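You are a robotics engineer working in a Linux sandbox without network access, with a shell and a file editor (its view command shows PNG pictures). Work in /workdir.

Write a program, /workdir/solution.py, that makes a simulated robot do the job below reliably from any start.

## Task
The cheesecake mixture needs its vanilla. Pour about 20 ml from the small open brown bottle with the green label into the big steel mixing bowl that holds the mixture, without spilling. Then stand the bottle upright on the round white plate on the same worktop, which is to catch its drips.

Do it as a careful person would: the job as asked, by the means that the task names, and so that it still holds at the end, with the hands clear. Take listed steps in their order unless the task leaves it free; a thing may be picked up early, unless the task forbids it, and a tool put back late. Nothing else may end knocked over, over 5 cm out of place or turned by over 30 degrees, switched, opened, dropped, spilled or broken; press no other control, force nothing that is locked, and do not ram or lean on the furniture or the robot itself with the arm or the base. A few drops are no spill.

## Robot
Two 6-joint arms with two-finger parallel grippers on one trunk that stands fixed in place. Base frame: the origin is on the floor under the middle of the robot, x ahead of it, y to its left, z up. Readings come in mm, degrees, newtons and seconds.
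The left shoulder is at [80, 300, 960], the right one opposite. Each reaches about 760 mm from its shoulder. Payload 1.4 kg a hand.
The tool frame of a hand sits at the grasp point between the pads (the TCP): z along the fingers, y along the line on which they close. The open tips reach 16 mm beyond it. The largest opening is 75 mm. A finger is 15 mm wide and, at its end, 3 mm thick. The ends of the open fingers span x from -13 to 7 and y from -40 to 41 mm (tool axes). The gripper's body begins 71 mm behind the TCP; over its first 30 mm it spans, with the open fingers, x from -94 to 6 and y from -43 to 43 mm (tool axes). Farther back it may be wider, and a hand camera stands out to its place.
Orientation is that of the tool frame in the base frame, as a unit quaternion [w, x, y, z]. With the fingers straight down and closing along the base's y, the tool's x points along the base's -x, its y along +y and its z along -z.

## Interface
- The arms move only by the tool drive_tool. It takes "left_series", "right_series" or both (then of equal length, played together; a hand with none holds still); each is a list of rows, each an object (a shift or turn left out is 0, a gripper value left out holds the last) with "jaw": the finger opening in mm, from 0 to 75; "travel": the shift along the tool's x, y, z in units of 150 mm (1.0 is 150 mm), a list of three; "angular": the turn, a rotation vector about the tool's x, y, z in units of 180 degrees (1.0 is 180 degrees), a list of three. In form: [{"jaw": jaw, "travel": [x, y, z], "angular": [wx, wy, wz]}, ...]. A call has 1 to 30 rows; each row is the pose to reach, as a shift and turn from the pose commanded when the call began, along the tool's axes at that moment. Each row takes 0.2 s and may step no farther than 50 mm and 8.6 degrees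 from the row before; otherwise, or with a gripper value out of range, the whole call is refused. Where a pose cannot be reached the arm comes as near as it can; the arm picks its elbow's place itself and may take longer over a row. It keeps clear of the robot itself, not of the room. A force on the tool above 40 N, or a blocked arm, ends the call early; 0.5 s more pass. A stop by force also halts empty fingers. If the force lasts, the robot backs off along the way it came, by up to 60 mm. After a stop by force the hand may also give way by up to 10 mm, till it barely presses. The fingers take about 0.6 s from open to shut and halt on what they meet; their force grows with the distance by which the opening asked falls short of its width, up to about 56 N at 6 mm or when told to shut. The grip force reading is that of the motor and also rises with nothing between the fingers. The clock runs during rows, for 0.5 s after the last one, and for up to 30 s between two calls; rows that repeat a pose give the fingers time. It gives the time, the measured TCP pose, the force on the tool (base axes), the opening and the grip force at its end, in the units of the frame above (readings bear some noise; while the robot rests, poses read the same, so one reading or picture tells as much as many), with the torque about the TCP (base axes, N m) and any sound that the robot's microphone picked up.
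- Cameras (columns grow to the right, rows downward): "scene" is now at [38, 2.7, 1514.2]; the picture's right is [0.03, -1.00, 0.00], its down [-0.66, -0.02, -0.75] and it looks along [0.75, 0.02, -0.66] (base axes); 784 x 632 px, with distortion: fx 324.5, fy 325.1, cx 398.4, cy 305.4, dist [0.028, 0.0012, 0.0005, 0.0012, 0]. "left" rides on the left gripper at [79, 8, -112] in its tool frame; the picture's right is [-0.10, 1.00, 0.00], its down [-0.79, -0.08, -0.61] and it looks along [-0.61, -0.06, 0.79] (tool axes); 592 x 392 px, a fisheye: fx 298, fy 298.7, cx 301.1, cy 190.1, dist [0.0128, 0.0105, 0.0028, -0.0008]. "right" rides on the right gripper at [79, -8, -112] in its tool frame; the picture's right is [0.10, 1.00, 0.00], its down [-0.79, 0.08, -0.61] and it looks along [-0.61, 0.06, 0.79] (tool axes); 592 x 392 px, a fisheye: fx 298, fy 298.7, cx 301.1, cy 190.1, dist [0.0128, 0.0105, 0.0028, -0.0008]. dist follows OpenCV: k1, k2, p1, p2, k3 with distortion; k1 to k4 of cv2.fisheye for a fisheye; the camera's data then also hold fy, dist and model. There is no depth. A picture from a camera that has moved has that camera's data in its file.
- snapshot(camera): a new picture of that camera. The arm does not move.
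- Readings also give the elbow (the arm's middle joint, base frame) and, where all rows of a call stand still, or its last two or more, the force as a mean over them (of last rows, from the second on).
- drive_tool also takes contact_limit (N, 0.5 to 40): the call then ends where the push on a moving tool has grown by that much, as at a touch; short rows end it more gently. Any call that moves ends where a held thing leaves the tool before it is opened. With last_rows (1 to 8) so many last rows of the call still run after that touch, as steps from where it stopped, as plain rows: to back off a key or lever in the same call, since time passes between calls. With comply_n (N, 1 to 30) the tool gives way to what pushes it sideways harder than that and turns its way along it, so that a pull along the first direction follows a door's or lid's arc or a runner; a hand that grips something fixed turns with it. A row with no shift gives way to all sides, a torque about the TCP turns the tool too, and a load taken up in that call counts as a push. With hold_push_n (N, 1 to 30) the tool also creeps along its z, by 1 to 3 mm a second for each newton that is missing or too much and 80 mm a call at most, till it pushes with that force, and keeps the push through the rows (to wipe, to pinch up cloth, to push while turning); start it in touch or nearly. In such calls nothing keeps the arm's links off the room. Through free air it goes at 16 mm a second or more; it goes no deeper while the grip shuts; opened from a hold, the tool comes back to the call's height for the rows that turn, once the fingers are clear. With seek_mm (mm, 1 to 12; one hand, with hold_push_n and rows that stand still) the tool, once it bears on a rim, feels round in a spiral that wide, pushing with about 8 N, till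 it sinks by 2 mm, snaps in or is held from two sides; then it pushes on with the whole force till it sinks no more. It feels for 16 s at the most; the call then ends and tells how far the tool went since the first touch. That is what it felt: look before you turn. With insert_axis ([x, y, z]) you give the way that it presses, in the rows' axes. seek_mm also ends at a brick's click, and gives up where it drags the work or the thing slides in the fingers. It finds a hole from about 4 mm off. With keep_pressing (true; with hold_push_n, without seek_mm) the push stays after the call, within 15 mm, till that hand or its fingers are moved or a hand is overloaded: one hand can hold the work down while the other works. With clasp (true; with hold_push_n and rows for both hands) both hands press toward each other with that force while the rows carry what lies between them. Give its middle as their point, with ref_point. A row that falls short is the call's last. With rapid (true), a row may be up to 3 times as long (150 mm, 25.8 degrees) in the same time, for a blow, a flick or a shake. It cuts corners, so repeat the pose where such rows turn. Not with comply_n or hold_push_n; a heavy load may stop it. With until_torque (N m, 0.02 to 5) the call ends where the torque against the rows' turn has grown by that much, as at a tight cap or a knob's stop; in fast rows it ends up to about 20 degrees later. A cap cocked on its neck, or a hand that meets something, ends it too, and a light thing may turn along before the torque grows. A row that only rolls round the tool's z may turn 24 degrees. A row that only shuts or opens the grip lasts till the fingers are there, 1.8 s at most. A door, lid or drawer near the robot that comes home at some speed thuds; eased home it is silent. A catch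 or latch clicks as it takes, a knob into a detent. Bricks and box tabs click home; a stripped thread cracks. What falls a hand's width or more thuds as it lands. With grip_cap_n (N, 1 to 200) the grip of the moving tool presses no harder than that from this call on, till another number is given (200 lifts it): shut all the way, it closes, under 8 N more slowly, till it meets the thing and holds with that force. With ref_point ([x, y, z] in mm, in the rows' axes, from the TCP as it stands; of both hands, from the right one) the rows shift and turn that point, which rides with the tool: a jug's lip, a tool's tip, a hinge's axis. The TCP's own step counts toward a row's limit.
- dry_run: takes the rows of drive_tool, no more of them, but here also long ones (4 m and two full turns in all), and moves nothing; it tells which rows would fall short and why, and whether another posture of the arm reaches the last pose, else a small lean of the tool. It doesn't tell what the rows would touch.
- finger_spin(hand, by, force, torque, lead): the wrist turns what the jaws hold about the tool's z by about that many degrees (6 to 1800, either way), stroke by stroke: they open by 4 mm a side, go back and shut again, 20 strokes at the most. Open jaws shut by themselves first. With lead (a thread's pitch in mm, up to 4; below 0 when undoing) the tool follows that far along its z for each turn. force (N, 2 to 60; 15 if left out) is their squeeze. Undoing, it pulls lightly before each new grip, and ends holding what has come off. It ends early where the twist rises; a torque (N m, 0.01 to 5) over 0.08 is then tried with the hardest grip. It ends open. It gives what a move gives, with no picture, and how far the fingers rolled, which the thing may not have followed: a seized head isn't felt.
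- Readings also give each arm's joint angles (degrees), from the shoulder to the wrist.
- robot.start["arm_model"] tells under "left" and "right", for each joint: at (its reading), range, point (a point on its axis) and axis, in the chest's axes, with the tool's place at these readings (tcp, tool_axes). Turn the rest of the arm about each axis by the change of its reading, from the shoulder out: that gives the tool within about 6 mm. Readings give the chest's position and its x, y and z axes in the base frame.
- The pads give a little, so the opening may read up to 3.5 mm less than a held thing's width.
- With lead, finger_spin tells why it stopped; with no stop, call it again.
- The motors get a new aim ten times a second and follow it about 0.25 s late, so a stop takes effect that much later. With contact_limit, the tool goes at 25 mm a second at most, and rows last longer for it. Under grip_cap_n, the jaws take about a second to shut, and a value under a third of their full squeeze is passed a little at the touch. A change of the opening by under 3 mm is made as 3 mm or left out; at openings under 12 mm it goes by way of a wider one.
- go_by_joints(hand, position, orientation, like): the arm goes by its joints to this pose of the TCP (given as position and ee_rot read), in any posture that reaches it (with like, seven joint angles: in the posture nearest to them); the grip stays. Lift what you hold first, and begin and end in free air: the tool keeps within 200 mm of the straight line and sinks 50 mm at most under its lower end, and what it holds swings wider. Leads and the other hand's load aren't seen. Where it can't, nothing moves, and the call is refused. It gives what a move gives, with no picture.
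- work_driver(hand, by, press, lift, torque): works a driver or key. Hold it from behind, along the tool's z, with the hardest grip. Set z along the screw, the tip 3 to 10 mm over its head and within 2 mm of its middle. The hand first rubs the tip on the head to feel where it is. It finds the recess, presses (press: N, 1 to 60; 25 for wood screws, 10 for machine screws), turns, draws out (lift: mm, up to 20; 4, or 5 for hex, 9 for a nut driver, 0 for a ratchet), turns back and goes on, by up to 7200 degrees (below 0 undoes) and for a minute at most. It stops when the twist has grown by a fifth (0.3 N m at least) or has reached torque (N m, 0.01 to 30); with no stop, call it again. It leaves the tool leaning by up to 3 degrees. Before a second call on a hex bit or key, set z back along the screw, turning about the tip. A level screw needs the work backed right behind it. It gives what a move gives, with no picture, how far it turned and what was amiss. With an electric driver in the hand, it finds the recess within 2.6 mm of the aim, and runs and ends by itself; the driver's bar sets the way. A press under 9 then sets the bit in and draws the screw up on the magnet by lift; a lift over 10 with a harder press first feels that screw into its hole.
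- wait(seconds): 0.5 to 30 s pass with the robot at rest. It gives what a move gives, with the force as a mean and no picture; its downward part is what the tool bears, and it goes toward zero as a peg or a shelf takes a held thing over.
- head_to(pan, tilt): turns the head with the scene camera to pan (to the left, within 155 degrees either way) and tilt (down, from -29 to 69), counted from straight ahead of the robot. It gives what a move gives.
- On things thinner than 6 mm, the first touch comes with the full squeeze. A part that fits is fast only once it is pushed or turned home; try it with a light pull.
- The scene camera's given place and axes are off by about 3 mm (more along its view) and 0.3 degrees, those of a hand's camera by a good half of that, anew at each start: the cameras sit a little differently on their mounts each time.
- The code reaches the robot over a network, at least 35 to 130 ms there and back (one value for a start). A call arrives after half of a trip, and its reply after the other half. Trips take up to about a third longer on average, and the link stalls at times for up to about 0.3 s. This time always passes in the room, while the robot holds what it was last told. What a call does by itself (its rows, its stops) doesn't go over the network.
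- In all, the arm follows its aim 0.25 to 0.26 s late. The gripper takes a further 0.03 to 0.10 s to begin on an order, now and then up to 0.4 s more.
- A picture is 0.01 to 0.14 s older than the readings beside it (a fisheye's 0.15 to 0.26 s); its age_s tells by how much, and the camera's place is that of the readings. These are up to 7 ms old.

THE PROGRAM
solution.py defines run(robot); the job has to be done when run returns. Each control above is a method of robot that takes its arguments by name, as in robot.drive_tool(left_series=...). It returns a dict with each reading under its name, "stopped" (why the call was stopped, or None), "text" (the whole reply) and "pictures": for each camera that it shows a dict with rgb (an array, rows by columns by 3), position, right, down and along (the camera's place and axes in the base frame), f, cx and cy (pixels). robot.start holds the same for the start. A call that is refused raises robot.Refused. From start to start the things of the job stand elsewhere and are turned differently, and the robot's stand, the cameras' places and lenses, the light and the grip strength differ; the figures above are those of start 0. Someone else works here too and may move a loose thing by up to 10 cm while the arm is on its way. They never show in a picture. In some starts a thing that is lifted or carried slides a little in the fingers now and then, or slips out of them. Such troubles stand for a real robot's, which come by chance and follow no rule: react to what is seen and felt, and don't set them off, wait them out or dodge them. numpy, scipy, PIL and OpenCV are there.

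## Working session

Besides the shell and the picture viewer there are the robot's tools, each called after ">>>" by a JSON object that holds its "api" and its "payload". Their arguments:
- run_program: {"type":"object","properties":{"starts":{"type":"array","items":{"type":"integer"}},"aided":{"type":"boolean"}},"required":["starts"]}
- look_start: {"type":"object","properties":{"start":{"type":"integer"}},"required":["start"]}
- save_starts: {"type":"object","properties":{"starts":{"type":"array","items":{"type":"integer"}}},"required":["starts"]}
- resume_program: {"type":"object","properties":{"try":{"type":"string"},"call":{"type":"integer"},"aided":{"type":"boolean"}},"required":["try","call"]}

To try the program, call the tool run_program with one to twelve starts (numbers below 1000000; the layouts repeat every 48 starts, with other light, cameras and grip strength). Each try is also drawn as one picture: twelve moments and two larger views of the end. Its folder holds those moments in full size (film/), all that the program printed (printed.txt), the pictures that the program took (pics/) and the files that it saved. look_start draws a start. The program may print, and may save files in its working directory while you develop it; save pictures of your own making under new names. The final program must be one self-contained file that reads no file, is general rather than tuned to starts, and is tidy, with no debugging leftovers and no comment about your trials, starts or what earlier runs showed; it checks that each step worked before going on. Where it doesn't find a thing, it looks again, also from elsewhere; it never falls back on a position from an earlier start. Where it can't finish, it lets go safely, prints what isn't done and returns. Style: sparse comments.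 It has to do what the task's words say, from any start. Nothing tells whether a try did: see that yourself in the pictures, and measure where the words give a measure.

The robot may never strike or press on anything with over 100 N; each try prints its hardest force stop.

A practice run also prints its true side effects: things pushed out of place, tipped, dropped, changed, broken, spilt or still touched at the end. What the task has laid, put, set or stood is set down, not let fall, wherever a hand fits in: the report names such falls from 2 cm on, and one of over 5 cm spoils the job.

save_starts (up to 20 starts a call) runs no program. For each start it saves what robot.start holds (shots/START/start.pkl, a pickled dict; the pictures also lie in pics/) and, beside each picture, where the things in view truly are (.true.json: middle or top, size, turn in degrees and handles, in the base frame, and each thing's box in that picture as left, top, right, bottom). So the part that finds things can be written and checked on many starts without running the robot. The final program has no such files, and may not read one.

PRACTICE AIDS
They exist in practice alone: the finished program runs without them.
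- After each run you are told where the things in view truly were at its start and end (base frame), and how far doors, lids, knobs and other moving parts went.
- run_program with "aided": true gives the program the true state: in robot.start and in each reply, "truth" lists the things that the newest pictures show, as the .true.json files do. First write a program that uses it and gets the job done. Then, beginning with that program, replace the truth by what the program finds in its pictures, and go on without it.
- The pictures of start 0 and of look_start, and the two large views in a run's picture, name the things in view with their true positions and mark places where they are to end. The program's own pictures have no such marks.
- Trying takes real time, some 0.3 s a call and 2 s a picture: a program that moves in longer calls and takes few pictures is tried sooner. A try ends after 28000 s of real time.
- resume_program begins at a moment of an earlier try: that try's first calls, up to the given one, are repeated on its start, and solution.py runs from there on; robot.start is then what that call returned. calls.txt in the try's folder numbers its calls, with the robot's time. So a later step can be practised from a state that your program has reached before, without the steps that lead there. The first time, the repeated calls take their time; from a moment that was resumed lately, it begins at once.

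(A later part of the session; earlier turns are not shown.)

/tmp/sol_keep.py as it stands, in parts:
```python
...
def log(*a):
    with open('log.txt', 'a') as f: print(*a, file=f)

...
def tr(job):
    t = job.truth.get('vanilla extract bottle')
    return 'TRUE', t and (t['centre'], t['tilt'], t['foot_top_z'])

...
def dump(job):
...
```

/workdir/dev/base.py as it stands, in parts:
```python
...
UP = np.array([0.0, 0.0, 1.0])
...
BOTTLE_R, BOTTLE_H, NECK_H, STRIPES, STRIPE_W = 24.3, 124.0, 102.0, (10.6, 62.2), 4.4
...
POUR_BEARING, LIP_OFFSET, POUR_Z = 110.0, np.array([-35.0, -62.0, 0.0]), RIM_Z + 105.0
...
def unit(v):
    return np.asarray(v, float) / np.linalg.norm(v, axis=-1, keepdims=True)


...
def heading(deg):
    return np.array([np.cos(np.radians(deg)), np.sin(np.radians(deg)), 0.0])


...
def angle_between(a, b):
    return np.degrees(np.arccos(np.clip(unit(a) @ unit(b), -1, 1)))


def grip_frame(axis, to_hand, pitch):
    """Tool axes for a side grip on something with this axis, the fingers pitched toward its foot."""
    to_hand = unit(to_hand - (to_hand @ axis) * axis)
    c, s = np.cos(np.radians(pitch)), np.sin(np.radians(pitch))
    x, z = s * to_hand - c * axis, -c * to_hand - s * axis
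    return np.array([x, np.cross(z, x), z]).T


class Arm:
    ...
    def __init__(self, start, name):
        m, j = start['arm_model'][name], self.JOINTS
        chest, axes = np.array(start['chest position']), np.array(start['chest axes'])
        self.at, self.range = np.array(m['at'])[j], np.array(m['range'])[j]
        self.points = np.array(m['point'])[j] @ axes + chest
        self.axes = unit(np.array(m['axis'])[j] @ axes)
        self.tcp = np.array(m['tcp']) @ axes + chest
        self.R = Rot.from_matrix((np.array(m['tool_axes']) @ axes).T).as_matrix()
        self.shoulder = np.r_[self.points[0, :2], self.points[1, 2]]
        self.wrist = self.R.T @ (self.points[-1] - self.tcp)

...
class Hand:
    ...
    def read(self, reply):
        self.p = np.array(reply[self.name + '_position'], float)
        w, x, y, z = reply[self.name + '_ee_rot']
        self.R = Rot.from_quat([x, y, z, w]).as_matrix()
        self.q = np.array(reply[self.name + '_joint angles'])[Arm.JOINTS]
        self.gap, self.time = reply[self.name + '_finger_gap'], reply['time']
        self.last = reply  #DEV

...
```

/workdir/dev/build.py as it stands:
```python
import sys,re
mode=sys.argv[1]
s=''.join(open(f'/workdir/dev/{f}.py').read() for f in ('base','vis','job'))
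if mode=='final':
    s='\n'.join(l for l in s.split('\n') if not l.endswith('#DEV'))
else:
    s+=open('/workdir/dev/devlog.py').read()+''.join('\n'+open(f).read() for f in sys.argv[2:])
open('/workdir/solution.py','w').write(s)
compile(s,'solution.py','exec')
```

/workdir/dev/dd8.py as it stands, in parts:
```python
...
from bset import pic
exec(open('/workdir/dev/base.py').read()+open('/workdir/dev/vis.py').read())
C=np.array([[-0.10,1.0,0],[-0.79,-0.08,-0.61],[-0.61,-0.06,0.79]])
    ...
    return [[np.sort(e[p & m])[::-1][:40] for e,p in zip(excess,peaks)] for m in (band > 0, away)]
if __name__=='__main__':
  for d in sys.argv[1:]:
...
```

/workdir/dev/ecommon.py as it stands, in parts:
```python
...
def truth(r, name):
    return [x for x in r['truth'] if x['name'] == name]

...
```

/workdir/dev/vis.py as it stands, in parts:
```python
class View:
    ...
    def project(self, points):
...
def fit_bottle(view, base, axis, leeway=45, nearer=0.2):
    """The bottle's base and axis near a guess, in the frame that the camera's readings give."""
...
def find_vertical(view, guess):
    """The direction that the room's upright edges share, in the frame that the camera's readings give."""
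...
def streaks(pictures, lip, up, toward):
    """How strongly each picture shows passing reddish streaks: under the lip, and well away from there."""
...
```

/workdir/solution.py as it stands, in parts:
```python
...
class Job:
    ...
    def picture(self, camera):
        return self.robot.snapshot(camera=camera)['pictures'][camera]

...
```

```bash
cd /workdir && cat > dev/replay.py <<'EOF'
import sys,os,glob,json,pickle
exec(open('/workdir/dev/base.py').read()); exec(open('/workdir/dev/vis.py').read())
cv2.setNumThreads(1)
CT=np.array([[-0.10,1,0],[-0.79,-0.08,-0.61],[-0.61,-0.06,0.79]]); CT=Rot.from_matrix(CT).as_matrix()
def pic(run,n):
    f=f'/workdir/runs/{run}/pics/{n:03d}_left.png'; cam=json.load(open(f[:-3]+'json')); cam['rgb']=cv2.imread(f)[...,::-1].copy(); return cam
def tool(cam):
    A=np.array([cam['right'],cam['down'],cam['along']]); R=Rot.from_matrix(A.T@CT).as_matrix(); return np.array(cam['position'])-R@[79,8,-112],R
def load(run):
    C=[l.split() for l in open(f'/workdir/runs/{run}/calls.txt')]; C=[(int(c[0]),float(c[1]),c[3]) for c in C]
    kinds=''.join(c[2][0] for c in C); import re
    m=list(re.finditer(r'((?:d+ws){4})((?:d+s{12})+)(d*)w',kinds))[-1]
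    gauge=[C[i][0] for i in range(*m.span(1)) if kinds[i]=='s']
    steps=[[C[m.start(2)+i][0] for i in range(*x.span())] for x in re.finditer('s{12}',m.group(2))]
    G=grip_frame(UP,np.array([-1.,0,0]),26); held=(G.T@np.array([7,0,-52.]),G.T@UP); ups=[];H=[]
    for n in gauge:
        cam=pic(run,n); v=View(cam); p,R=tool(cam); b,a,s=fit_bottle(v,p+R@held[0],R@held[1],21,0.1); held=(R.T@(b-p),R.T@a); H.append(held)
        ups.append(find_vertical(v,UP)[0])
    held=np.median([h[0] for h in H],0),unit(np.median([h[1] for h in H],0)); up=unit(np.median(ups,0)); out=[]
    for st in steps:
        P=[pic(run,n) for n in st]; p,R=tool(P[-1]); b,a=p+R@held[0],R@held[1]
        out.append(dict(ns=st,t=angle_between(a,up),lip=b+BOTTLE_H*a,up=up,time=[C[n-1][1] for n in st],sc=streaks(P,b+BOTTLE_H*a,up,heading(POUR_BEARING))))
    p,R=tool(pic(run,C[m.end()-1][0])) if os.path.exists(f'/workdir/runs/{run}/pics/{C[m.end()-1][0]:03d}_left.png') else tool(pic(run,C[m.end()-2][0]))
    return dict(run=run,steps=out,end=angle_between(R@held[1],up),held=held,ups=ups,more=len(m.group(3)))
if __name__=='__main__':
    from multiprocessing import Pool
    runs=[os.path.basename(r) for a in sys.argv[1:] for r in sorted(glob.glob(f'/workdir/runs/{a}'))]
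    with Pool(2) as P: D=P.map(load,runs)
    for d in D:
        pickle.dump(d,open(f"/tmp/rp_{d['run']}.pkl",'wb'))
        print(d['run'],'end',round(d['end'],1),'n',d['more'],' '.join(f"{s['t']:.1f}:{np.sort(s['sc'][0]/(1.4+1.15*s['sc'][1]))[-2]:.2f}" for s in d['steps'][-9:]))
EOF
time python3 dev/replay.py '030_*' '029_*'
```

```text
multiprocessing.pool.RemoteTraceback: 
"""
Traceback (most recent call last):
  File "/workdir/dev/replay.py", line 17, in load
    cam=pic(run,n); v=View(cam); p,R=tool(cam); b,a,s=fit_bottle(v,p+R@held[0],R@held[1],21,0.1); held=(R.T@(b-p),R.T@a); H.append(held)
  File "/workdir/dev/replay.py", line 6, in pic
    f=f'/workdir/runs/{run}/pics/{n:03d}_left.png'; cam=json.load(open(f[:-3]+'json')); cam['rgb']=cv2.imread(f)[...,::-1].copy(); return cam
                                                                  ~~~~^^^^^^^^^^^^^^^
FileNotFoundError: [Errno 2] No such file or directory: '/workdir/runs/030_start132/pics/032_left.json'
"""

The above exception was the direct cause of the following exception:

Traceback (most recent call last):
  File "/workdir/dev/replay.py", line 28, in <module>
    with Pool(2) as P: D=P.map(load,runs)
                         ~~~~~^^^^^^^^^^^
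FileNotFoundError: [Errno 2] No such file or directory: '/workdir/runs/030_start132/pics/032_left.json'

real	0m1.089s
user	0m1.809s
sys	0m0.115s
```

```bash
cd /workdir && ls runs/030_start132/pics | grep png | head -24 | tr '\n' ' '; sed -n 26,50p runs/030_start132/calls.txt | tr '\n' '|'
```

```text
000_left.png 000_right.png 000_scene.png 003_scene.png 005_left.png 007_left.png 010_left.png 012_left.png 014_left.png 018_left.png 019_left.png 021_left.png 024_left.png 028_left.png 029_left.png 033_left.png 036_left.png 040_left.png 043_left.png 046_left.png 047_left.png 048_left.png 049_left.png 050_left.png 26 25.4 s snapshot|27 27.3 s drive_tool|28 28.9 s wait|29 28.9 s snapshot|30 29.8 s drive_tool|31 31.4 s wait|32 31.4 s snapshot|33 32.4 s drive_tool|34 33.9 s wait|35 34.0 s snapshot|36 34.9 s drive_tool|37 36.4 s wait|38 36.5 s snapshot|39 37.4 s drive_tool|40 37.5 s snapshot|41 37.5 s snapshot|42 37.6 s snapshot|43 37.6 s snapshot|44 37.7 s snapshot|45 37.7 s snapshot|46 37.8 s snapshot|47 37.8 s snapshot|48 37.9 s snapshot|49 38.0 s snapshot|50 38.0 s snapshot|
```

```bash
cd /workdir && for s in 132 134; do grep -c snapshot runs/030_start$s/calls.txt; ls runs/030_start$s/pics | grep png | grep -vc ^000; done; python3 - <<'EOF'
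s=open('/workdir/dev/replay.py').read()
s=s.replace("""    f=f'/workdir/runs/{run}/pics/{n:03d}_left.png'; cam""","""    snaps=[int(l.split()[0]) for l in open(f'/workdir/runs/{run}/calls.txt') if 'snapshot' in l]
    f=[x for x in sorted(glob.glob(f'/workdir/runs/{run}/pics/*.png')) if '/000_' not in x][snaps.index(n)]; cam""")
a=s.index("    p,R=tool(pic(run,C[m.end()-1]"); b=s.index("    return dict(run")
s=s[:a]+s[b:]
s=s.replace("end=angle_between(R@held[1],up),","").replace("'end',round(d['end'],1),","")
open('/workdir/dev/replay.py','w').write(s)
EOF
time python3 dev/replay.py '030_*' '029_*'
```

```text
179
179
166
166
030_start132 n 5 81.1:0.37 81.7:0.35 82.1:0.37 82.5:0.35 82.9:0.36 83.3:0.37 83.7:0.38 84.1:1.14 84.5:4.36
030_start133 n 5 83.9:0.44 83.9:0.42 84.5:0.44 85.0:0.44 85.5:0.47 85.6:0.46 86.1:0.45 86.6:2.17 86.6:2.46
030_start134 n 5 80.2:0.30 81.0:0.27 81.4:0.52 81.8:0.32 82.2:0.36 82.6:0.31 83.0:3.30 83.4:0.29 84.0:5.78
030_start135 n 5 83.1:0.75 83.9:0.38 84.2:0.37 84.6:0.42 85.0:0.41 85.4:0.39 85.7:0.41 86.1:1.15 86.5:3.47
030_start136 n 5 85.4:0.41 85.5:0.37 86.1:0.40 86.4:0.40 86.9:0.41 87.2:0.38 87.5:0.38 88.0:2.16 88.3:1.67
030_start137 n 5 82.5:0.45 83.0:0.46 83.7:0.48 83.7:0.46 84.4:0.43 85.0:0.47 85.3:0.47 85.5:2.72 85.9:2.56
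030_start138 n 5 79.1:0.53 79.8:0.44 80.6:0.42 81.1:0.31 81.6:0.41 81.6:0.34 82.1:0.43 82.7:5.30 83.2:5.54
030_start139 n 5 83.1:0.38 83.8:0.36 84.3:0.36 84.3:0.37 84.7:0.38 85.2:0.39 85.6:0.36 86.1:2.54 86.6:3.07
030_start140 n 5 83.0:0.27 83.6:0.26 83.6:0.25 84.2:0.29 84.8:0.29 85.3:0.42 85.3:0.27 85.9:4.60 86.5:4.62
030_start141 n 5 79.5:0.28 80.4:0.27 80.8:0.21 81.3:0.21 81.3:0.22 81.8:0.28 82.3:0.23 82.7:6.23 83.2:5.60
030_start142 n 5 80.0:0.33 80.0:0.34 80.6:0.27 81.0:0.60 81.6:0.29 81.6:0.21 82.4:3.86 82.4:0.24 82.7:5.42
030_start143 n 6 83.3:0.32 83.7:0.28 84.0:0.32 84.4:0.29 84.8:0.36 85.1:0.27 85.5:0.26 86.0:3.77 86.4:3.87
029_start121 n 5 81.7:0.30 82.3:0.32 82.4:0.34 83.0:0.31 83.6:0.33 83.6:0.31 84.1:0.30 84.7:2.89 84.9:3.18
029_start122 n 5 82.6:0.33 83.0:0.35 83.6:0.37 84.0:0.34 84.3:0.33 84.7:0.31 85.0:0.34 85.6:4.25 85.9:4.69
029_start123 n 5 83.6:0.40 84.2:0.33 84.5:0.30 85.0:0.40 85.4:0.31 85.4:0.30 85.8:0.32 86.5:3.89 87.0:3.94
029_start124 n 5 84.2:0.43 84.7:0.44 84.7:0.50 85.3:0.47 85.8:0.48 86.3:0.45 86.3:0.43 86.8:1.67 87.3:3.42
029_start125 n 5 82.3:0.35 82.9:0.43 83.3:0.35 83.7:0.29 84.1:0.31 84.6:0.29 84.6:0.28 85.0:4.03 85.5:5.23
029_start126 n 5 81.7:0.36 82.4:0.29 82.6:0.46 82.9:0.26 83.5:0.33 83.8:0.35 84.2:0.32 84.6:4.44 84.8:4.15
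029_start127 n 4 79.7:0.32 80.3:0.35 80.9:0.34 81.5:0.30 81.5:0.31 82.0:0.33 82.6:1.43 82.7:0.37 83.3:4.84
029_start128 n 5 81.2:0.26 81.6:0.35 82.0:0.28 82.0:0.27 82.4:0.29 82.9:0.27 83.3:0.29 83.8:1.85 84.2:3.48
029_start129 n 5 81.9:0.38 82.3:0.65 82.7:0.34 83.0:0.34 83.4:0.71 83.7:0.40 84.0:0.68 84.4:4.68 84.8:3.19
029_start130 n 4 84.0:0.46 84.3:0.47 84.9:0.48 84.9:0.41 85.6:1.39 85.6:0.53 86.3:0.49 86.9:0.43 87.0:1.30
real	2m5.616s
user	3m45.009s
sys	0m5.993s
```

```bash
cd /workdir && cat > dev/x_peek.py <<'EOF'
def run(robot):
    job = Job(robot)
    h = job.left
    log('start', h.p.round(1), h.q, h.R.round(4).tolist())
    job.picture('left')
    log(tr(job), job.truth.get('vanilla extract bottle'))
    job.picture('left')
    job.picture('left')
EOF
python3 dev/build.py dev dev/x_peek.py
```

```text
(no output)
```

>>> {"api": "resume_program", "payload": {"try": "030_start134", "call": 178, "aided": true}}

```text
start 134: the program ran to its end; ended at 76 s after 3 calls; force stops 0; side effects: vanilla bottle tipped; vanilla bottle is still touched; picture: runs/044_start134/film.png
truly, at the start (base frame, mm): vanilla extract bottle middle [578.0, 8.0, 962.0], turned 77.0 degrees; steel mixing bowl middle [685.0, 266.0, 973.0], turned -45.0 degrees; side plate middle [699.0, -231.0, 910.0], turned 5.0 degrees; hand mixer middle [463.0, 361.0, 1002.0], turned -26.0 degrees; beater middle [563.0, 294.0, 1057.0], turned 64.0 degrees; beater middle [579.0, 326.0, 1057.0], turned 64.0 degrees; front left ring key middle [678.0, 162.0, 903.0], slid to -0.0 (shut 0.0, open 2.0); back left ring key middle [697.0, 144.0, 903.0], slid to -0.0 (shut 0.0, open 2.0); front right ring key middle [715.0, 125.0, 903.0], slid to -0.0 (shut 0.0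, open 2.0); back right ring key middle [733.0, 107.0, 903.0], slid to -0.0 (shut 0.0, open 2.0); right pan cupboard door middle [427.0, 321.0, 509.0], turned to 0.0 degrees (shut 0.0, open 92.0); hob minus key middle [759.0, 81.0, 903.0], slid to -0.0 (shut 0.0, open 2.0); bamboo chopping board middle [642.0, 542.0, 911.0], turned -47.0 degrees; hob plus key middle [779.0, 61.0, 903.0], slid to -0.0 (shut 0.0, open 2.0); strawberry middle [617.0, 589.0, 941.0], turned -25.0 degrees; top baking drawer middle [799.0, -170.0, 756.0], slid to 0.0 (shut 0.0, open 380.0)
truly, at the end (base frame, mm): vanilla extract bottle middle [655.0, 144.0, 1143.0], turned -167.0 degrees; steel mixing bowl middle [685.0, 266.0, 973.0], turned -45.0 degrees; side plate middle [699.0, -231.0, 910.0], turned 5.0 degrees; beater middle [563.0, 294.0, 1057.0], turned 64.0 degrees; beater middle [579.0, 326.0, 1057.0], turned 64.0 degrees; front left ring key middle [678.0, 162.0, 903.0], slid to -0.0 (shut 0.0, open 2.0); back left ring key middle [697.0, 144.0, 903.0], slid to -0.0 (shut 0.0, open 2.0); front right ring key middle [715.0, 125.0, 903.0], slid to -0.0 (shut 0.0, open 2.0); back right ring key middle [733.0, 107.0, 903.0], slid to -0.0 (shut 0.0, open 2.0); hob minus key middle [759.0, 81.0, 903.0], slid to -0.0 (shut 0.0, open 2.0); hob plus key middle [779.0, 61.0, 903.0], slid to -0.0 (shut 0.0, open 2.0); hob power key middle [805.0, 35.0, 903.0], slid to -0.0 (shut 0.0, open 2.0); hand mixer middle [463.0, 361.0, 1002.0], turned -26.0 degrees; mixer cord middle [881.0, 151.0, 909.0]; beater eject button middle [409.0, 387.0, 1062.0], slid to -0.0 (shut 0.0, open 5.0); mixer speed switch middle [403.0, 390.0, 1014.0], slid to -0.0 (shut 0.0, open 21.0)
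truly, parts that move: front left ring key slides from 0 (shut) to 2 (open) mm: -0 at the start, -0 to -0 on the way, -0 at the end; back left ring key slides from 0 (shut) to 2 (open) mm: -0 at the start, -0 to -0 on the way, -0 at the end; front right ring key slides from 0 (shut) to 2 (open) mm: -0 at the start, -0 to -0 on the way, -0 at the end; back right ring key slides from 0 (shut) to 2 (open) mm: -0 at the start, -0 to -0 on the way, -0 at the end; right pan cupboard door turns from 0 (shut) to 92 (open) degrees: 0 at the start, 0 to 0 on the way, 0 at the end; hob minus key slides from 0 (shut) to 2 (open) mm: -0 at the start, -0 to -0 on the way, -0 at the end; hob plus key slides from 0 (shut) to 2 (open) mm: -0 at the start, -0 to -0 on the way, -0 at the end; top baking drawer slides from 0 (shut) to 380 (open) mm: 0 at the start, 0 to 0 on the way, 0 at the end
```

>>> {"api": "resume_program", "payload": {"try": "030_start134", "call": 146, "aided": true}}

```text
start 134: the program ran to its end; ended at 60 s after 3 calls; force stops 0; side effects: vanilla bottle tipped; vanilla bottle is still touched; picture: runs/045_start134/film.png
truly, at the start (base frame, mm): vanilla extract bottle middle [578.0, 8.0, 962.0], turned 77.0 degrees; steel mixing bowl middle [685.0, 266.0, 973.0], turned -45.0 degrees; side plate middle [699.0, -231.0, 910.0], turned 5.0 degrees; hand mixer middle [463.0, 361.0, 1002.0], turned -26.0 degrees; beater middle [563.0, 294.0, 1057.0], turned 64.0 degrees; beater middle [579.0, 326.0, 1057.0], turned 64.0 degrees; front left ring key middle [678.0, 162.0, 903.0], slid to -0.0 (shut 0.0, open 2.0); back left ring key middle [697.0, 144.0, 903.0], slid to -0.0 (shut 0.0, open 2.0); front right ring key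 middle [715.0, 125.0, 903.0], slid to -0.0 (shut 0.0, open 2.0); back right ring key middle [733.0, 107.0, 903.0], slid to -0.0 (shut 0.0, open 2.0); right pan cupboard door middle [427.0, 321.0, 509.0], turned to 0.0 degrees (shut 0.0, open 92.0); hob minus key middle [759.0, 81.0, 903.0], slid to -0.0 (shut 0.0, open 2.0); bamboo chopping board middle [642.0, 542.0, 911.0], turned -47.0 degrees; hob plus key middle [779.0, 61.0, 903.0], slid to -0.0 (shut 0.0, open 2.0); strawberry middle [617.0, 589.0, 941.0], turned -25.0 degrees; top baking drawer middle [799.0, -170.0, 756.0], slid to 0.0 (shut 0.0, open 380.0)
truly, at the end (base frame, mm): vanilla extract bottle middle [654.0, 144.0, 1139.0], turned -176.0 degrees; steel mixing bowl middle [685.0, 266.0, 973.0], turned -45.0 degrees; side plate middle [699.0, -231.0, 910.0], turned 5.0 degrees; beater middle [563.0, 294.0, 1057.0], turned 64.0 degrees; beater middle [579.0, 326.0, 1057.0], turned 64.0 degrees; front left ring key middle [678.0, 162.0, 903.0], slid to -0.0 (shut 0.0, open 2.0); back left ring key middle [697.0, 144.0, 903.0], slid to -0.0 (shut 0.0, open 2.0); front right ring key middle [715.0, 125.0, 903.0], slid to -0.0 (shut 0.0, open 2.0); back right ring key middle [733.0, 107.0, 903.0], slid to -0.0 (shut 0.0, open 2.0); hob minus key middle [759.0, 81.0, 903.0], slid to -0.0 (shut 0.0, open 2.0); hob plus key middle [779.0, 61.0, 903.0], slid to -0.0 (shut 0.0, open 2.0); hob power key middle [805.0, 35.0, 903.0], slid to -0.0 (shut 0.0, open 2.0); hand mixer middle [463.0, 361.0, 1002.0], turned -26.0 degrees; mixer cord middle [881.0, 151.0, 909.0]; beater eject button middle [409.0, 387.0, 1062.0], slid to -0.0 (shut 0.0, open 5.0); mixer speed switch middle [403.0, 390.0, 1014.0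], slid to -0.0 (shut 0.0, open 21.0)
truly, parts that move: front left ring key slides from 0 (shut) to 2 (open) mm: -0 at the start, -0 to -0 on the way, -0 at the end; back left ring key slides from 0 (shut) to 2 (open) mm: -0 at the start, -0 to -0 on the way, -0 at the end; front right ring key slides from 0 (shut) to 2 (open) mm: -0 at the start, -0 to -0 on the way, -0 at the end; back right ring key slides from 0 (shut) to 2 (open) mm: -0 at the start, -0 to -0 on the way, -0 at the end; right pan cupboard door turns from 0 (shut) to 92 (open) degrees: 0 at the start, 0 to 0 on the way, 0 at the end; hob minus key slides from 0 (shut) to 2 (open) mm: -0 at the start, -0 to -0 on the way, -0 at the end; hob plus key slides from 0 (shut) to 2 (open) mm: -0 at the start, -0 to -0 on the way, -0 at the end; top baking drawer slides from 0 (shut) to 380 (open) mm: 0 at the start, 0 to 0 on the way, 0 at the end
```

```bash
cd /workdir && cat runs/044_start134/log.txt runs/045_start134/log.txt; python3 dev/build.py final
```

```text
start [ 664.   140.  1135.1] [  9.6  29.2  69.1  13.5  85.3 101.2] [[-0.166, -0.4053, 0.899], [-0.9633, -0.1285, -0.2358], [0.2111, -0.9051, -0.3691]]
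('TRUE', ([655.0, 144.0, 1143.0], 88, [1107.0, 1179.0])) {'name': 'vanilla extract bottle', 'centre': [655.0, 144.0, 1143.0], 'size': [49.0, 49.0, 124.0], 'yaw': -167.0, 'tilt': 88, 'foot_top_z': [1107.0, 1179.0]}
start [ 662.   139.8 1130.4] [ 9.6 29.2 69.  13.7 85.1 95.1] [[-0.2103, -0.3878, 0.8974], [-0.9711, -0.0233, -0.2376], [0.113, -0.9214, -0.3717]]
('TRUE', ([654.0, 144.0, 1139.0], 83, [1097.0, 1180.0])) {'name': 'vanilla extract bottle', 'centre': [654.0, 144.0, 1139.0], 'size': [49.0, 49.0, 124.0], 'yaw': -176.0, 'tilt': 83, 'foot_top_z': [1097.0, 1180.0]}
```

```bash
cd /workdir && python3 - <<'EOF'
import glob,re,numpy as np
ends=[]
for f in sorted(glob.glob('runs/02[3-8]_start*/log.txt')):
    L=open(f).read().split('\n')
    idx=[i for i,l in enumerate(L) if l.startswith('ONSET')]
    if not idx: continue
    i=idx[-1]; prev=[l for l in L[:i] if l.startswith('tip')]
    T=[float(l.split()[3]) for l in prev[-7:]]
    post=[]
    for l in L[i+1:]:
        if l.startswith('END'): e=l.split(); break
        if l.startswith('tip'): post.append((float(l.split()[1]),float(l.split()[3])))
    t=[T[-1]]+[p[1] for p in post]
    ends.append(float(e[1])-float(e[3]))
    print(f[5:-8],np.diff(T).round(2),'|',' '.join(f'{p[0]:.2f}>{d:.2f}' for p,d in zip(post,np.diff(t))),'| over',round(ends[-1],2),'creep',round(float(e[1])-t[-1],2))
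print(np.mean(ends),np.std(ends))
EOF
```

```text
023_start12 [0.21 0.18 0.83 0.25 0.28 0.07] | 0.90>1.21 0.90>0.74 0.90>0.86 0.90>1.27 0.39>0.21 | over -0.06 creep 0.12
023_start2 [0.   0.57 0.45 0.59 0.   0.72] | 0.90>0.89 0.90>0.87 0.90>0.55 0.90>1.15 | over -0.02 creep 0.0
023_start3 [0.38 0.37 0.41 0.42 0.48 0.28] | 0.90>0.87 0.90>0.76 0.90>1.11 0.90>0.73 0.57>0.72 | over 0.16 creep 0.0
023_start43 [0.94 0.48 0.63 0.15 0.49 0.49] | 0.90>0.79 0.90>0.88 0.90>1.07 0.90>0.76 | over -0.18 creep -0.02
023_start5 [ 0.34  0.49  0.    0.83 -0.07  0.54] | 0.90>1.05 0.90>0.89 0.90>0.92 0.90>0.91 | over -0.01 creep 0.05
023_start9 [0.58 0.5  0.13 0.62 0.04 0.69] | 0.90>1.01 0.90>0.58 0.90>1.05 | over 0.04 creep 0.11
026_start1 [0.   0.57 0.51 0.48 0.05 0.42] | 0.90>0.96 0.90>1.01 0.90>0.84 0.90>0.88 0.56>0.46 | over 0.05 creep 0.15
026_start13 [0.52 0.38 0.   0.59 0.48 0.65] | 0.90>0.54 0.90>1.08 0.90>0.96 0.90>0.66 0.81>1.05 | over 0.24 creep 0.0
026_start17 [0.93 0.49 0.   0.49 0.4  0.49] | 0.90>0.77 0.90>0.86 0.90>0.99 0.90>0.98 0.32>0.00 0.32>0.39 | over 0.06 creep -0.01
026_start24 [0.49 0.49 0.35 0.51 0.4  0.16] | 0.90>0.93 0.90>0.97 0.90>0.58 0.90>1.09 0.90>0.72 0.21>0.06 | over -0.09 creep 0.06
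026_start35 [0.37 0.58 0.28 0.31 0.61 0.28] | 0.90>0.71 0.90>1.03 0.90>0.80 0.90>0.86 0.87>0.73 | over -0.14 creep 0.0
026_start5 [0.47 0.32 0.09 0.48 0.46 0.39] | 0.90>0.68 0.90>0.94 0.90>0.86 0.90>0.82 0.90>0.94 | over -0.12 creep 0.0
027_start0 [0.41 0.41 0.43 0.28 0.5  0.46] | 0.90>0.92 0.90>0.91 0.90>0.77 0.90>1.06 0.57>0.30 0.27>0.43 | over 0.16 creep 0.0
027_start13 [0.42 0.15 0.55 0.51 0.15 0.52] | 0.90>0.86 0.90>1.01 0.90>0.69 0.90>1.05 0.43>0.41 | over 0.06 creep 0.08
027_start19 [0.48 0.27 0.65 0.35 0.38 0.41] | 0.90>0.80 0.90>0.99 0.90>0.77 0.90>0.84 0.76>0.96 | over 0.25 creep 0.05
027_start31 [0.33 0.31 0.4  0.44 0.36 0.41] | 0.90>0.82 0.90>0.94 0.90>1.04 0.90>0.79 0.49>0.40 | over -0.14 creep -0.05
027_start42 [0.61 0.53 0.   0.37 0.61 0.  ] | 0.90>1.20 0.90>0.66 0.90>1.05 0.90>0.73 0.90>0.98 | over -0.12 creep 0.0
027_start43 [0.39 0.42 0.38 0.39 0.03 0.7 ] | 0.90>0.97 0.90>0.87 0.90>0.62 0.90>1.30 | over 0.07 creep 0.07
028_start14 [0.39 0.38 0.51 0.35 0.33 0.39] | 0.90>1.18 0.90>0.64 0.90>0.98 0.90>0.93 0.76>0.84 | over 0.07 creep 0.0
028_start15 [0.32 0.25 0.7  0.34 0.16 0.47] | 0.90>0.94 0.90>1.11 0.90>0.58 0.90>0.68 0.90>1.02 | over -0.05 creep 0.0
028_start18 [0.   0.48 0.49 0.52 0.4  0.24] | 0.90>0.96 0.90>0.78 0.90>0.85 0.90>1.03 0.90>0.82 | over -0.17 creep 0.0
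028_start19 [0.31 0.38 0.27 0.39 0.47 0.34] | 0.90>0.78 0.90>1.06 0.90>0.79 0.90>0.94 0.62>0.58 | over -0.04 creep 0.0
028_start31 [0.36 0.46 0.36 0.43 0.27 0.75] | 0.90>0.62 0.90>0.97 0.90>0.68 0.90>0.99 0.59>0.65 | over 0.1 creep 0.04
0.005217391304346788 0.1228951325748359
```

```bash
cd /workdir && cat > /tmp/a.py <<'EOF'
__name__='x'
exec(open('/workdir/dev/replay.py').read())
d=pickle.load(open('/tmp/rp_030_start134.pkl','rb')); held=d['held']; up=d['steps'][0]['up']
print('held h',-held[0]@held[1],'pitch',np.degrees(np.arcsin(-held[1][2])),held[1].round(3),[np.degrees(u[:2]).round(1) for u in d['ups']])
ims=[]
for r in ('045','044'):
  for f in sorted(glob.glob(f'/workdir/runs/{r}_start134/pics/*left.png'))[-2:]:
    cam=json.load(open(f[:-3]+'json')); cam['rgb']=cv2.imread(f)[...,::-1].copy(); v=View(cam); p,R=tool(cam)
    b,a,s=fit_bottle(v,p+R@held[0],R@held[1],12,0.08); u=find_vertical(v,up)[0]
    print(r,'read',round(angle_between(R@held[1],up),2),'seen',round(angle_between(a,u),2),'h',round(-(b-p)@a,1),(R.T@a).round(3),np.degrees(u[:2]).round(1))
  ims.append(cam['rgb'])
cv2.imwrite('/workdir/dev/z.png',np.hstack(ims)[...,::-1])
for s in d['steps'][-5:]: print(round(s['t'],2),s['sc'][0].round(1),np.median(s['sc'][1]).round(1))
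EOF
python3 /tmp/a.py
```

```text
held h 56.412206378549236 pitch 30.168565437778287 [-0.865 -0.003 -0.503] [array([3.5, 3. ]), array([3.6, 2.9]), array([3.8, 3. ]), array([3.5, 2.9])]
045 read 83.0 seen 83.17 h 56.4 [-0.867 -0.001 -0.498] [3.5 3. ]
045 read 83.0 seen 83.27 h 56.5 [-0.866  0.002 -0.5  ] [3.5 3. ]
044 read 88.01 seen 88.2 h 56.5 [-0.862  0.003 -0.507] [3.5 3. ]
044 read 88.01 seen 88.58 h 56.6 [-0.869  0.004 -0.495] [3.5 2.9]
82.18 [0.5 0.5 0.5 0.5 0.7 0.7 0.5 0.4 0.5 0.5] 0.4
82.61 [0.6 0.5 0.5 0.5 0.6 0.6 0.4 0.7 0.4 0.4] 0.5
83.0 [2.5 4.  0.5 6.3 8.3 4.3 3.3 0.5 0.6 0.6] 0.5
83.4 [9.4 0.6 0.6 0.5 0.5 0.4 0.5 0.5 0.5 0.6] 0.5
84.05 [ 7.4  7.1  6.5  9.3 11.6  7.6 11.   4.  10.   6.7] 0.5
```

View /workdir/dev/z.png

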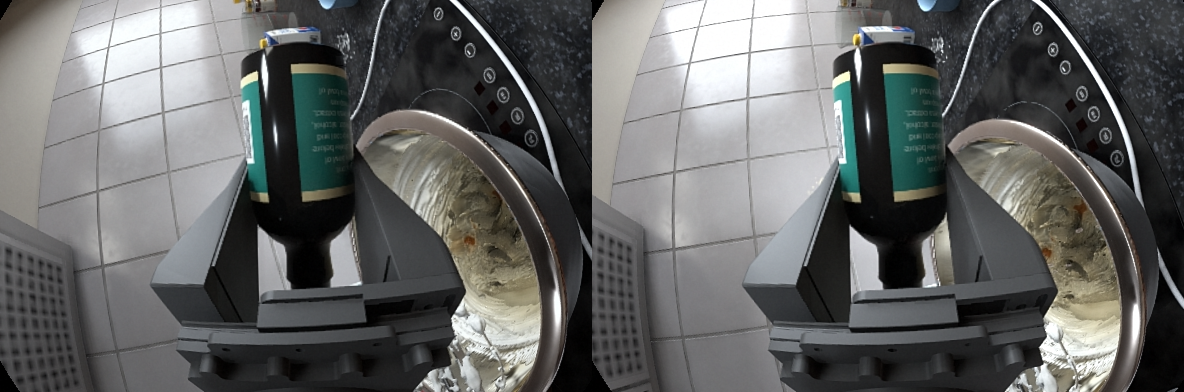

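```bash
cd /workdir && cat > dev/fitdose.py <<'EOF'
import pickle,numpy as np,glob
rate=lambda t:5-0.08*(t-82)
data=[]
for s,dose in zip(range(132,144),[23,21,28,20,22,25,19,20,23,21,18,20]):
    d=pickle.load(open(f'/tmp/rp_030_start{s}.pkl','rb')); t=np.array([x['t'] for x in d['steps']]); n=[int((x['sc'][0]>1.4+1.15*x['sc'][1]).sum()) for x in d['steps']]; w=[k>=2 for k in n]
    f=w.index(True,-5); on=t[f-1:f+1].mean()+.6; end=on+20/rate(on)+(0.5 if s==134 else 0)
    data.append((s,t,f,end,dose,rate(on),n))
for s,dose in ((2,18),(3,20),(9,15),(12,20),(43,19)):
    L=open(f'runs/023_start{s}/log.txt').read().split('\n'); t=[];w=[];cur=None
    for l in L:
        if l.startswith('tip'): cur=float(l.split()[3])
        if l.startswith('  flow'): t.append(cur); w.append(float(l.split()[1])>1)
        if l.startswith('ONSET'): err=float(l.split()[3])
        if l.startswith('END'): end=float(l.split()[1]); break
    t=np.array(t)+err; f=w.index(True,-5); data.append((s,t,f,end+err,dose,rate(t[f]+.4),[int(x) for x in w]))
pickle.dump(data,open('/tmp/dosedata.pkl','wb'))
for s,t,f,end,dose,r,n in data: print(s,'steps',np.diff(t)[f-4:].round(2),'wet',n[f-1:],'theta0-first',round(end-dose/r-t[f],2))
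def rep(name,est):
    e=np.array([(end-dose/r-est(t,f))*r for s,t,f,end,dose,r,n in data]); print(f'{name:14s} mean deg {e.mean()/4.8:.2f} sd ml {e.std():.2f} min {e.min()-e.mean():.1f} max {e.max()-e.mean():.1f}')
for k in (.5,1,1.5,2,2.5,3): rep(f'lin {k}',lambda t,f:t[f-1]+k*(t[f]-t[f-1]))
for a in (.5,1,2,3,4):
    def est(t,f):
        u=t[1:]+a*np.diff(t); return (u[max(0,f-4):f-1].max()+u[f-1])/2
    rep(f'mid {a}',est)
EOF
python3 dev/fitdose.py
```

```text
132 steps [0.4  0.38 0.44 0.37 0.41] wet [0, 2, 10] theta0-first -0.21
133 steps [0.53 0.04 0.5  0.56 0.01] wet [0, 7, 9] theta0-first 0.1
134 steps [0.41 0.4  0.43 0.39 0.4  0.65] wet [0, 6, 1, 10] theta0-first -0.73
135 steps [0.38 0.37 0.37 0.37 0.41] wet [0, 2, 9] theta0-first 0.41
136 steps [0.52 0.28 0.3  0.51 0.26] wet [1, 8, 6] theta0-first -0.1
137 steps [0.65 0.66 0.24 0.29 0.38] wet [1, 6, 7] theta0-first -0.61
138 steps [0.5  0.01 0.52 0.53 0.55] wet [0, 8, 8] theta0-first 0.54
139 steps [0.46 0.45 0.47 0.47 0.44] wet [0, 9, 6] theta0-first 0.36
140 steps [0.56 0.56 0.01 0.6  0.56] wet [0, 9, 10] theta0-first -0.34
141 steps [0.01 0.5  0.47 0.45 0.51] wet [0, 9, 9] theta0-first 0.17
142 steps [0.38 0.6  0.01 0.82 0.   0.35] wet [0, 4, 0, 10] theta0-first 0.59
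143 steps [0.39 0.37 0.35 0.53 0.4 ] wet [0, 2, 10] theta0-first 0.34
2 steps [0.   0.57 0.45 0.59 0.   0.72] wet [0, 1, 0, 1] theta0-first 0.45
3 steps [0.37 0.41 0.42 0.48 0.28] wet [0, 1, 1] theta0-first 0.27
9 steps [0.08 0.48 0.58 0.5  0.13 0.62 0.04 0.69] wet [0, 1, 0, 0, 0, 1] theta0-first 1.17
12 steps [0.18 0.83 0.25 0.28 0.07] wet [0, 1, 1] theta0-first 0.16
43 steps [0.48 0.63 0.15 0.49 0.49] wet [0, 1, 1] theta0-first 0.13
lin 0.5        mean deg 0.40 sd ml 2.33 min -4.6 max 5.0
lin 1          mean deg 0.16 sd ml 2.17 min -4.4 max 4.9
lin 1.5        mean deg -0.08 sd ml 2.05 min -4.2 max 4.9
lin 2          mean deg -0.32 sd ml 1.98 min -4.0 max 4.8
lin 2.5        mean deg -0.56 sd ml 1.95 min -3.8 max 4.7
lin 3          mean deg -0.80 sd ml 1.97 min -3.6 max 4.7
mid 0.5        mean deg 0.17 sd ml 2.18 min -4.5 max 4.8
mid 1          mean deg -0.07 sd ml 2.10 min -4.3 max 4.6
mid 2          mean deg -0.56 sd ml 2.02 min -3.9 max 4.3
mid 3          mean deg -1.06 sd ml 2.02 min -3.6 max 4.1
mid 4          mean deg -1.55 sd ml 2.09 min -3.6 max 3.8
```

```bash
cd /workdir && python3 - <<'EOF'
import pickle,glob,numpy as np
for f in sorted(glob.glob('/tmp/rp_0*.pkl')):
    d=pickle.load(open(f,'rb')); S=d['steps']; r=[s['sc'][0]/(1.4+1.15*s['sc'][1]) for s in S]; w=[(x>1).sum()>=2 for x in r]; k=w.index(True,-5)
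    print(d['run'][9:],'span',round(S[k]['time'][-1]-S[k]['time'][0],1),'first',' '.join(f'{v:.1f}' for v in r[k]),'| before:',[(i-k,round(S[i]['t']-S[k]['t'],1),int(np.argmax(r[i])),round(float(r[i].max()),1)) for i in range(k) if r[i].max()>0.75])
EOF
```

```text
121 span 0.9 first 0.3 2.1 0.9 0.8 0.7 0.6 2.7 0.3 2.9 3.3 | before: []
122 span 0.9 first 0.3 2.3 4.2 2.3 0.3 5.1 0.3 0.3 0.3 0.3 | before: []
123 span 0.8 first 3.7 3.0 4.4 2.6 2.8 3.8 3.3 3.9 3.3 3.1 | before: []
124 span 0.8 first 1.3 1.0 1.7 0.4 2.9 0.4 0.4 0.4 0.4 0.5 | before: [(-2, np.float64(-0.5), 5, 1.1)]
125 span 0.9 first 5.8 2.6 4.0 0.3 0.2 0.2 0.3 0.3 0.3 0.3 | before: [(-2, np.float64(-0.4), 3, 3.0)]
126 span 1.7 first 3.3 0.3 4.9 0.3 2.5 4.4 0.2 0.3 0.2 0.3 | before: []
127 span 0.7 first 0.3 0.3 1.2 2.5 1.4 0.3 0.3 0.4 0.3 0.3 | before: [(-7, np.float64(-3.6), 1, 0.8)]
128 span 1.1 first 1.9 0.8 0.2 3.1 1.6 0.2 0.2 0.3 0.3 0.3 | before: []
129 span 0.8 first 0.2 2.2 0.7 1.2 4.6 4.1 5.0 3.6 3.8 4.7 | before: [(-13, np.float64(-4.8), 2, 0.8), (-5, np.float64(-1.6), 0, 0.8), (-3, np.float64(-1.0), 2, 0.8), (-1, np.float64(-0.3), 2, 2.3)]
130 span 1.4 first 1.2 0.5 1.7 0.5 0.5 1.4 0.4 0.4 0.5 0.4 | before: [(-8, np.float64(-3.2), 0, 0.8)]
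132 span 0.6 first 0.3 0.4 0.4 0.5 3.6 1.1 0.3 0.3 0.3 0.4 | before: []
133 span 1.0 first 0.5 1.9 0.4 1.9 1.0 2.0 2.2 1.4 1.9 2.3 | before: []
134 span 1.0 first 1.3 2.1 0.2 3.3 4.3 2.2 1.7 0.2 0.3 0.3 | before: [(-4, np.float64(-1.6), 0, 1.1)]
135 span 1.1 first 1.2 0.5 3.5 0.4 0.4 0.4 0.4 0.4 0.4 0.3 | before: [(-7, np.float64(-3.0), 1, 1.0)]
136 span 1.5 first 2.2 1.4 1.1 1.6 1.7 2.1 1.5 0.8 0.9 2.3 | before: [(-1, np.float64(-0.5), 0, 2.8)]
137 span 1.5 first 3.4 0.8 1.9 1.2 2.5 2.7 1.3 0.4 0.9 0.8 | before: [(-2, np.float64(-0.5), 0, 2.1), (-1, np.float64(-0.3), 0, 3.1)]
138 span 1.0 first 0.4 5.2 4.9 1.8 4.7 5.3 5.8 1.6 4.8 0.7 | before: []
139 span 0.8 first 1.4 3.9 2.3 1.0 2.0 1.4 2.0 2.5 2.5 0.3 | before: []
140 span 1.1 first 4.2 4.5 2.4 4.6 5.6 3.1 2.1 1.6 0.4 3.4 | before: [(-2, np.float64(-0.6), 3, 4.9)]
141 span 0.9 first 5.8 6.3 6.2 3.6 4.4 5.3 0.3 5.5 2.3 4.9 | before: []
142 span 0.6 first 0.4 0.2 0.2 0.2 0.2 0.2 3.1 3.3 5.0 3.9 | before: [(-6, np.float64(-2.4), 0, 0.8)]
143 span 1.1 first 3.8 3.8 0.8 0.3 0.2 0.3 0.2 0.2 0.3 0.4 | before: []
```

```bash
cd /workdir && cat > /tmp/a.py <<'EOF'
__name__='x'
exec(open('/workdir/dev/replay.py').read())
rows=[]
for run,off,fr in (('030_start134',-4,0),('030_start137',-2,0),('030_start137',-1,0),('030_start136',-1,0),('030_start140',-2,3),('029_start125',-2,3),('029_start129',-1,2),('030_start135',-7,1)):
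    d=pickle.load(open(f'/tmp/rp_{run}.pkl','rb')); S=d['steps']; r=[s['sc'][0]/(1.4+1.15*s['sc'][1]) for s in S]; w=[(x>1).sum()>=2 for x in r]; k=w.index(True,-5)
    st=S[k+off]; P=[pic(run,n) for n in st['ns']]; F=np.array([p['rgb'] for p in P],np.float32); med=np.median(F,0)
    c=View(P[-1]).project(st['lip']+np.array([[-70,-32],[-200,-45],[-200,50],[-70,32]])@[st['up'],heading(110)]); x0,y0=(c.mean(0)-[70,50]).astype(int); x0=min(x0,592-140)
    a=F[fr+1][y0:y0+100,x0:x0+140]; m=med[y0:y0+100,x0:x0+140]; df=np.clip(128+4*(a*m.mean()/a.mean()-m),0,255)
    im=cv2.resize(np.hstack([a,df]).astype(np.uint8),None,fx=2,fy=2,interpolation=cv2.INTER_CUBIC); cv2.putText(im,f'{run[-3:]} {off}',(3,15),0,0.5,(255,255,0),1); rows.append(im)
cv2.imwrite('/workdir/dev/z.png',np.vstack([np.hstack(rows[i:i+2]) for i in range(0,8,2)])[...,::-1])
EOF
python3 /tmp/a.py
```

```text
(no output)
```

View /workdir/dev/z.png

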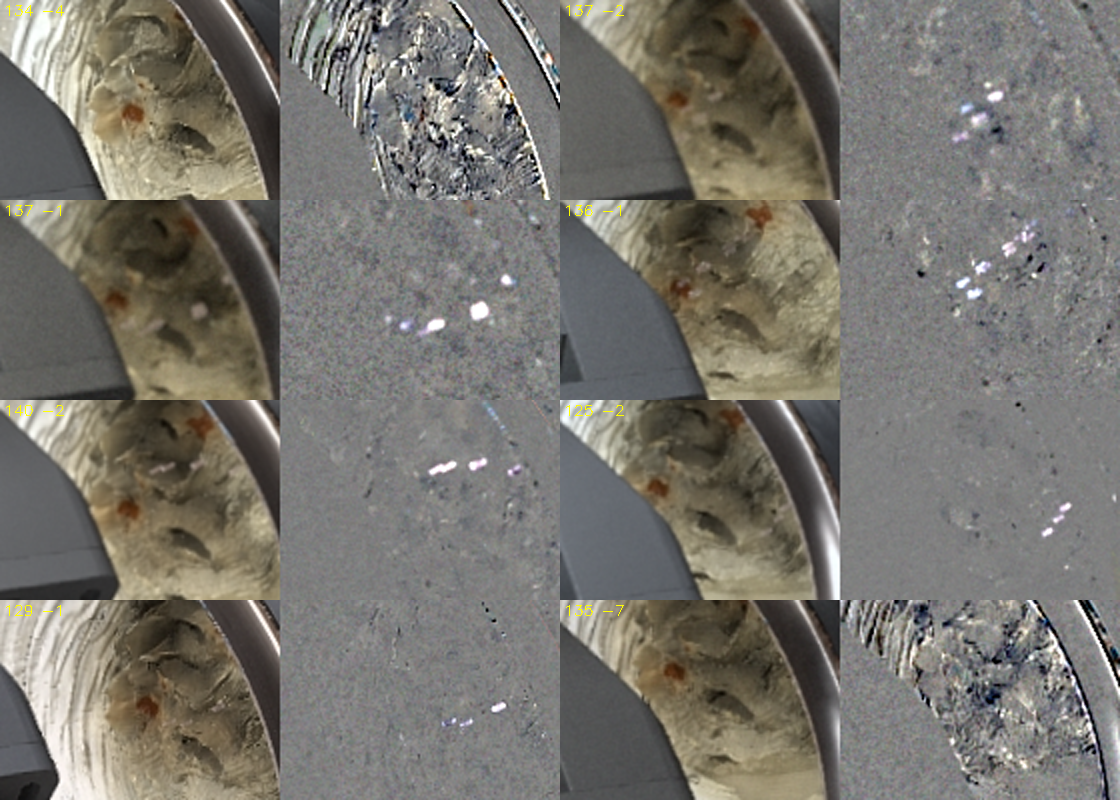

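```bash
cd /workdir && python3 - <<'EOF'
s=open('dev/fitdose.py').read()
s=s.replace("    data.append((s,t,f,end,dose,rate(on),n))","    w=[k>=2 or (x['sc'][0]/(1.4+1.15*x['sc'][1])).max()>1.8 for k,x in zip(n,d['steps'])]\n    stop=next(i for i in range(len(w)) if sum(w[max(0,i-4):i+1])>=2); f=w.index(True,max(0,stop-4))\n    data.append((s,t,f,end,dose,rate(on),n))")
s=s.replace("    for l in L:\n        if l.startswith('tip')","    w2=[]\n    for l in L:\n        if l.startswith('  flow'):\n            x=np.array(l[l.index('[')+1:l.index(']')].split(),float)/(1.4+1.15*float(l.split()[-1])); w2.append(float(l.split()[1])>1 or x.max()>1.8)\n        if l.startswith('tip')")
s=s.replace("f=w.index(True,-5); data.append((s,t,f,end+err","w=[bool(x) for x in w2]; stop=next(i for i in range(len(w)) if sum(w[max(0,i-4):i+1])>=2); f=w.index(True,max(0,stop-4)); data.append((s,t,f,end+err")
s=s.replace("for k in (.5,1,1.5,2,2.5,3)","for k in (0,.5,1,1.5,2)").replace("for a in (.5,1,2,3,4)","for a in (1,2)")
open('dev/fitdose2.py','w').write(s)
EOF
python3 dev/fitdose2.py
```

```text
132 steps [0.4  0.38 0.44 0.37 0.41] wet [0, 2, 10] theta0-first -0.21
133 steps [0.53 0.04 0.5  0.56 0.01] wet [0, 7, 9] theta0-first 0.1
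134 steps [0.41 0.4  0.43 0.39 0.4  0.65] wet [0, 6, 1, 10] theta0-first -0.73
135 steps [0.38 0.37 0.37 0.37 0.41] wet [0, 2, 9] theta0-first 0.41
136 steps [0.25 0.52 0.28 0.3  0.51 0.26] wet [0, 1, 8, 6] theta0-first 0.41
137 steps [0.65 0.01 0.65 0.66 0.24 0.29 0.38] wet [0, 1, 1, 6, 7] theta0-first -0.09
138 steps [0.5  0.01 0.52 0.53 0.55] wet [0, 8, 8] theta0-first 0.54
139 steps [0.46 0.45 0.47 0.47 0.44] wet [0, 9, 6] theta0-first 0.36
140 steps [0.   0.58 0.56 0.56 0.01 0.6  0.56] wet [0, 1, 0, 9, 10] theta0-first 0.27
141 steps [0.01 0.5  0.47 0.45 0.51] wet [0, 9, 9] theta0-first 0.17
142 steps [0.38 0.6  0.01 0.82 0.   0.35] wet [0, 4, 0, 10] theta0-first 0.59
143 steps [0.39 0.37 0.35 0.53 0.4 ] wet [0, 2, 10] theta0-first 0.34
2 steps [0.   0.57 0.45 0.59 0.   0.72] wet [0, 1, 0, 1] theta0-first 0.45
3 steps [0.37 0.41 0.42 0.48 0.28] wet [0, 1, 1] theta0-first 0.27
9 steps [0.08 0.48 0.58 0.5  0.13 0.62 0.04 0.69] wet [0, 1, 1, 0, 0, 1] theta0-first 1.17
12 steps [0.18 0.83 0.25 0.28 0.07] wet [0, 1, 1] theta0-first 0.16
43 steps [0.48 0.63 0.15 0.49 0.49] wet [0, 1, 1] theta0-first 0.13
lin 0          mean deg 0.74 sd ml 2.14 min -5.2 max 4.6
lin 0.5        mean deg 0.50 sd ml 1.98 min -5.0 max 4.5
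lin 1          mean deg 0.25 sd ml 1.87 min -4.8 max 4.5
lin 1.5        mean deg 0.01 sd ml 1.80 min -4.6 max 4.4
lin 2          mean deg -0.24 sd ml 1.80 min -4.4 max 4.4
mid 1          mean deg 0.02 sd ml 1.84 min -4.7 max 4.2
mid 2          mean deg -0.48 sd ml 1.82 min -4.3 max 4.0
```

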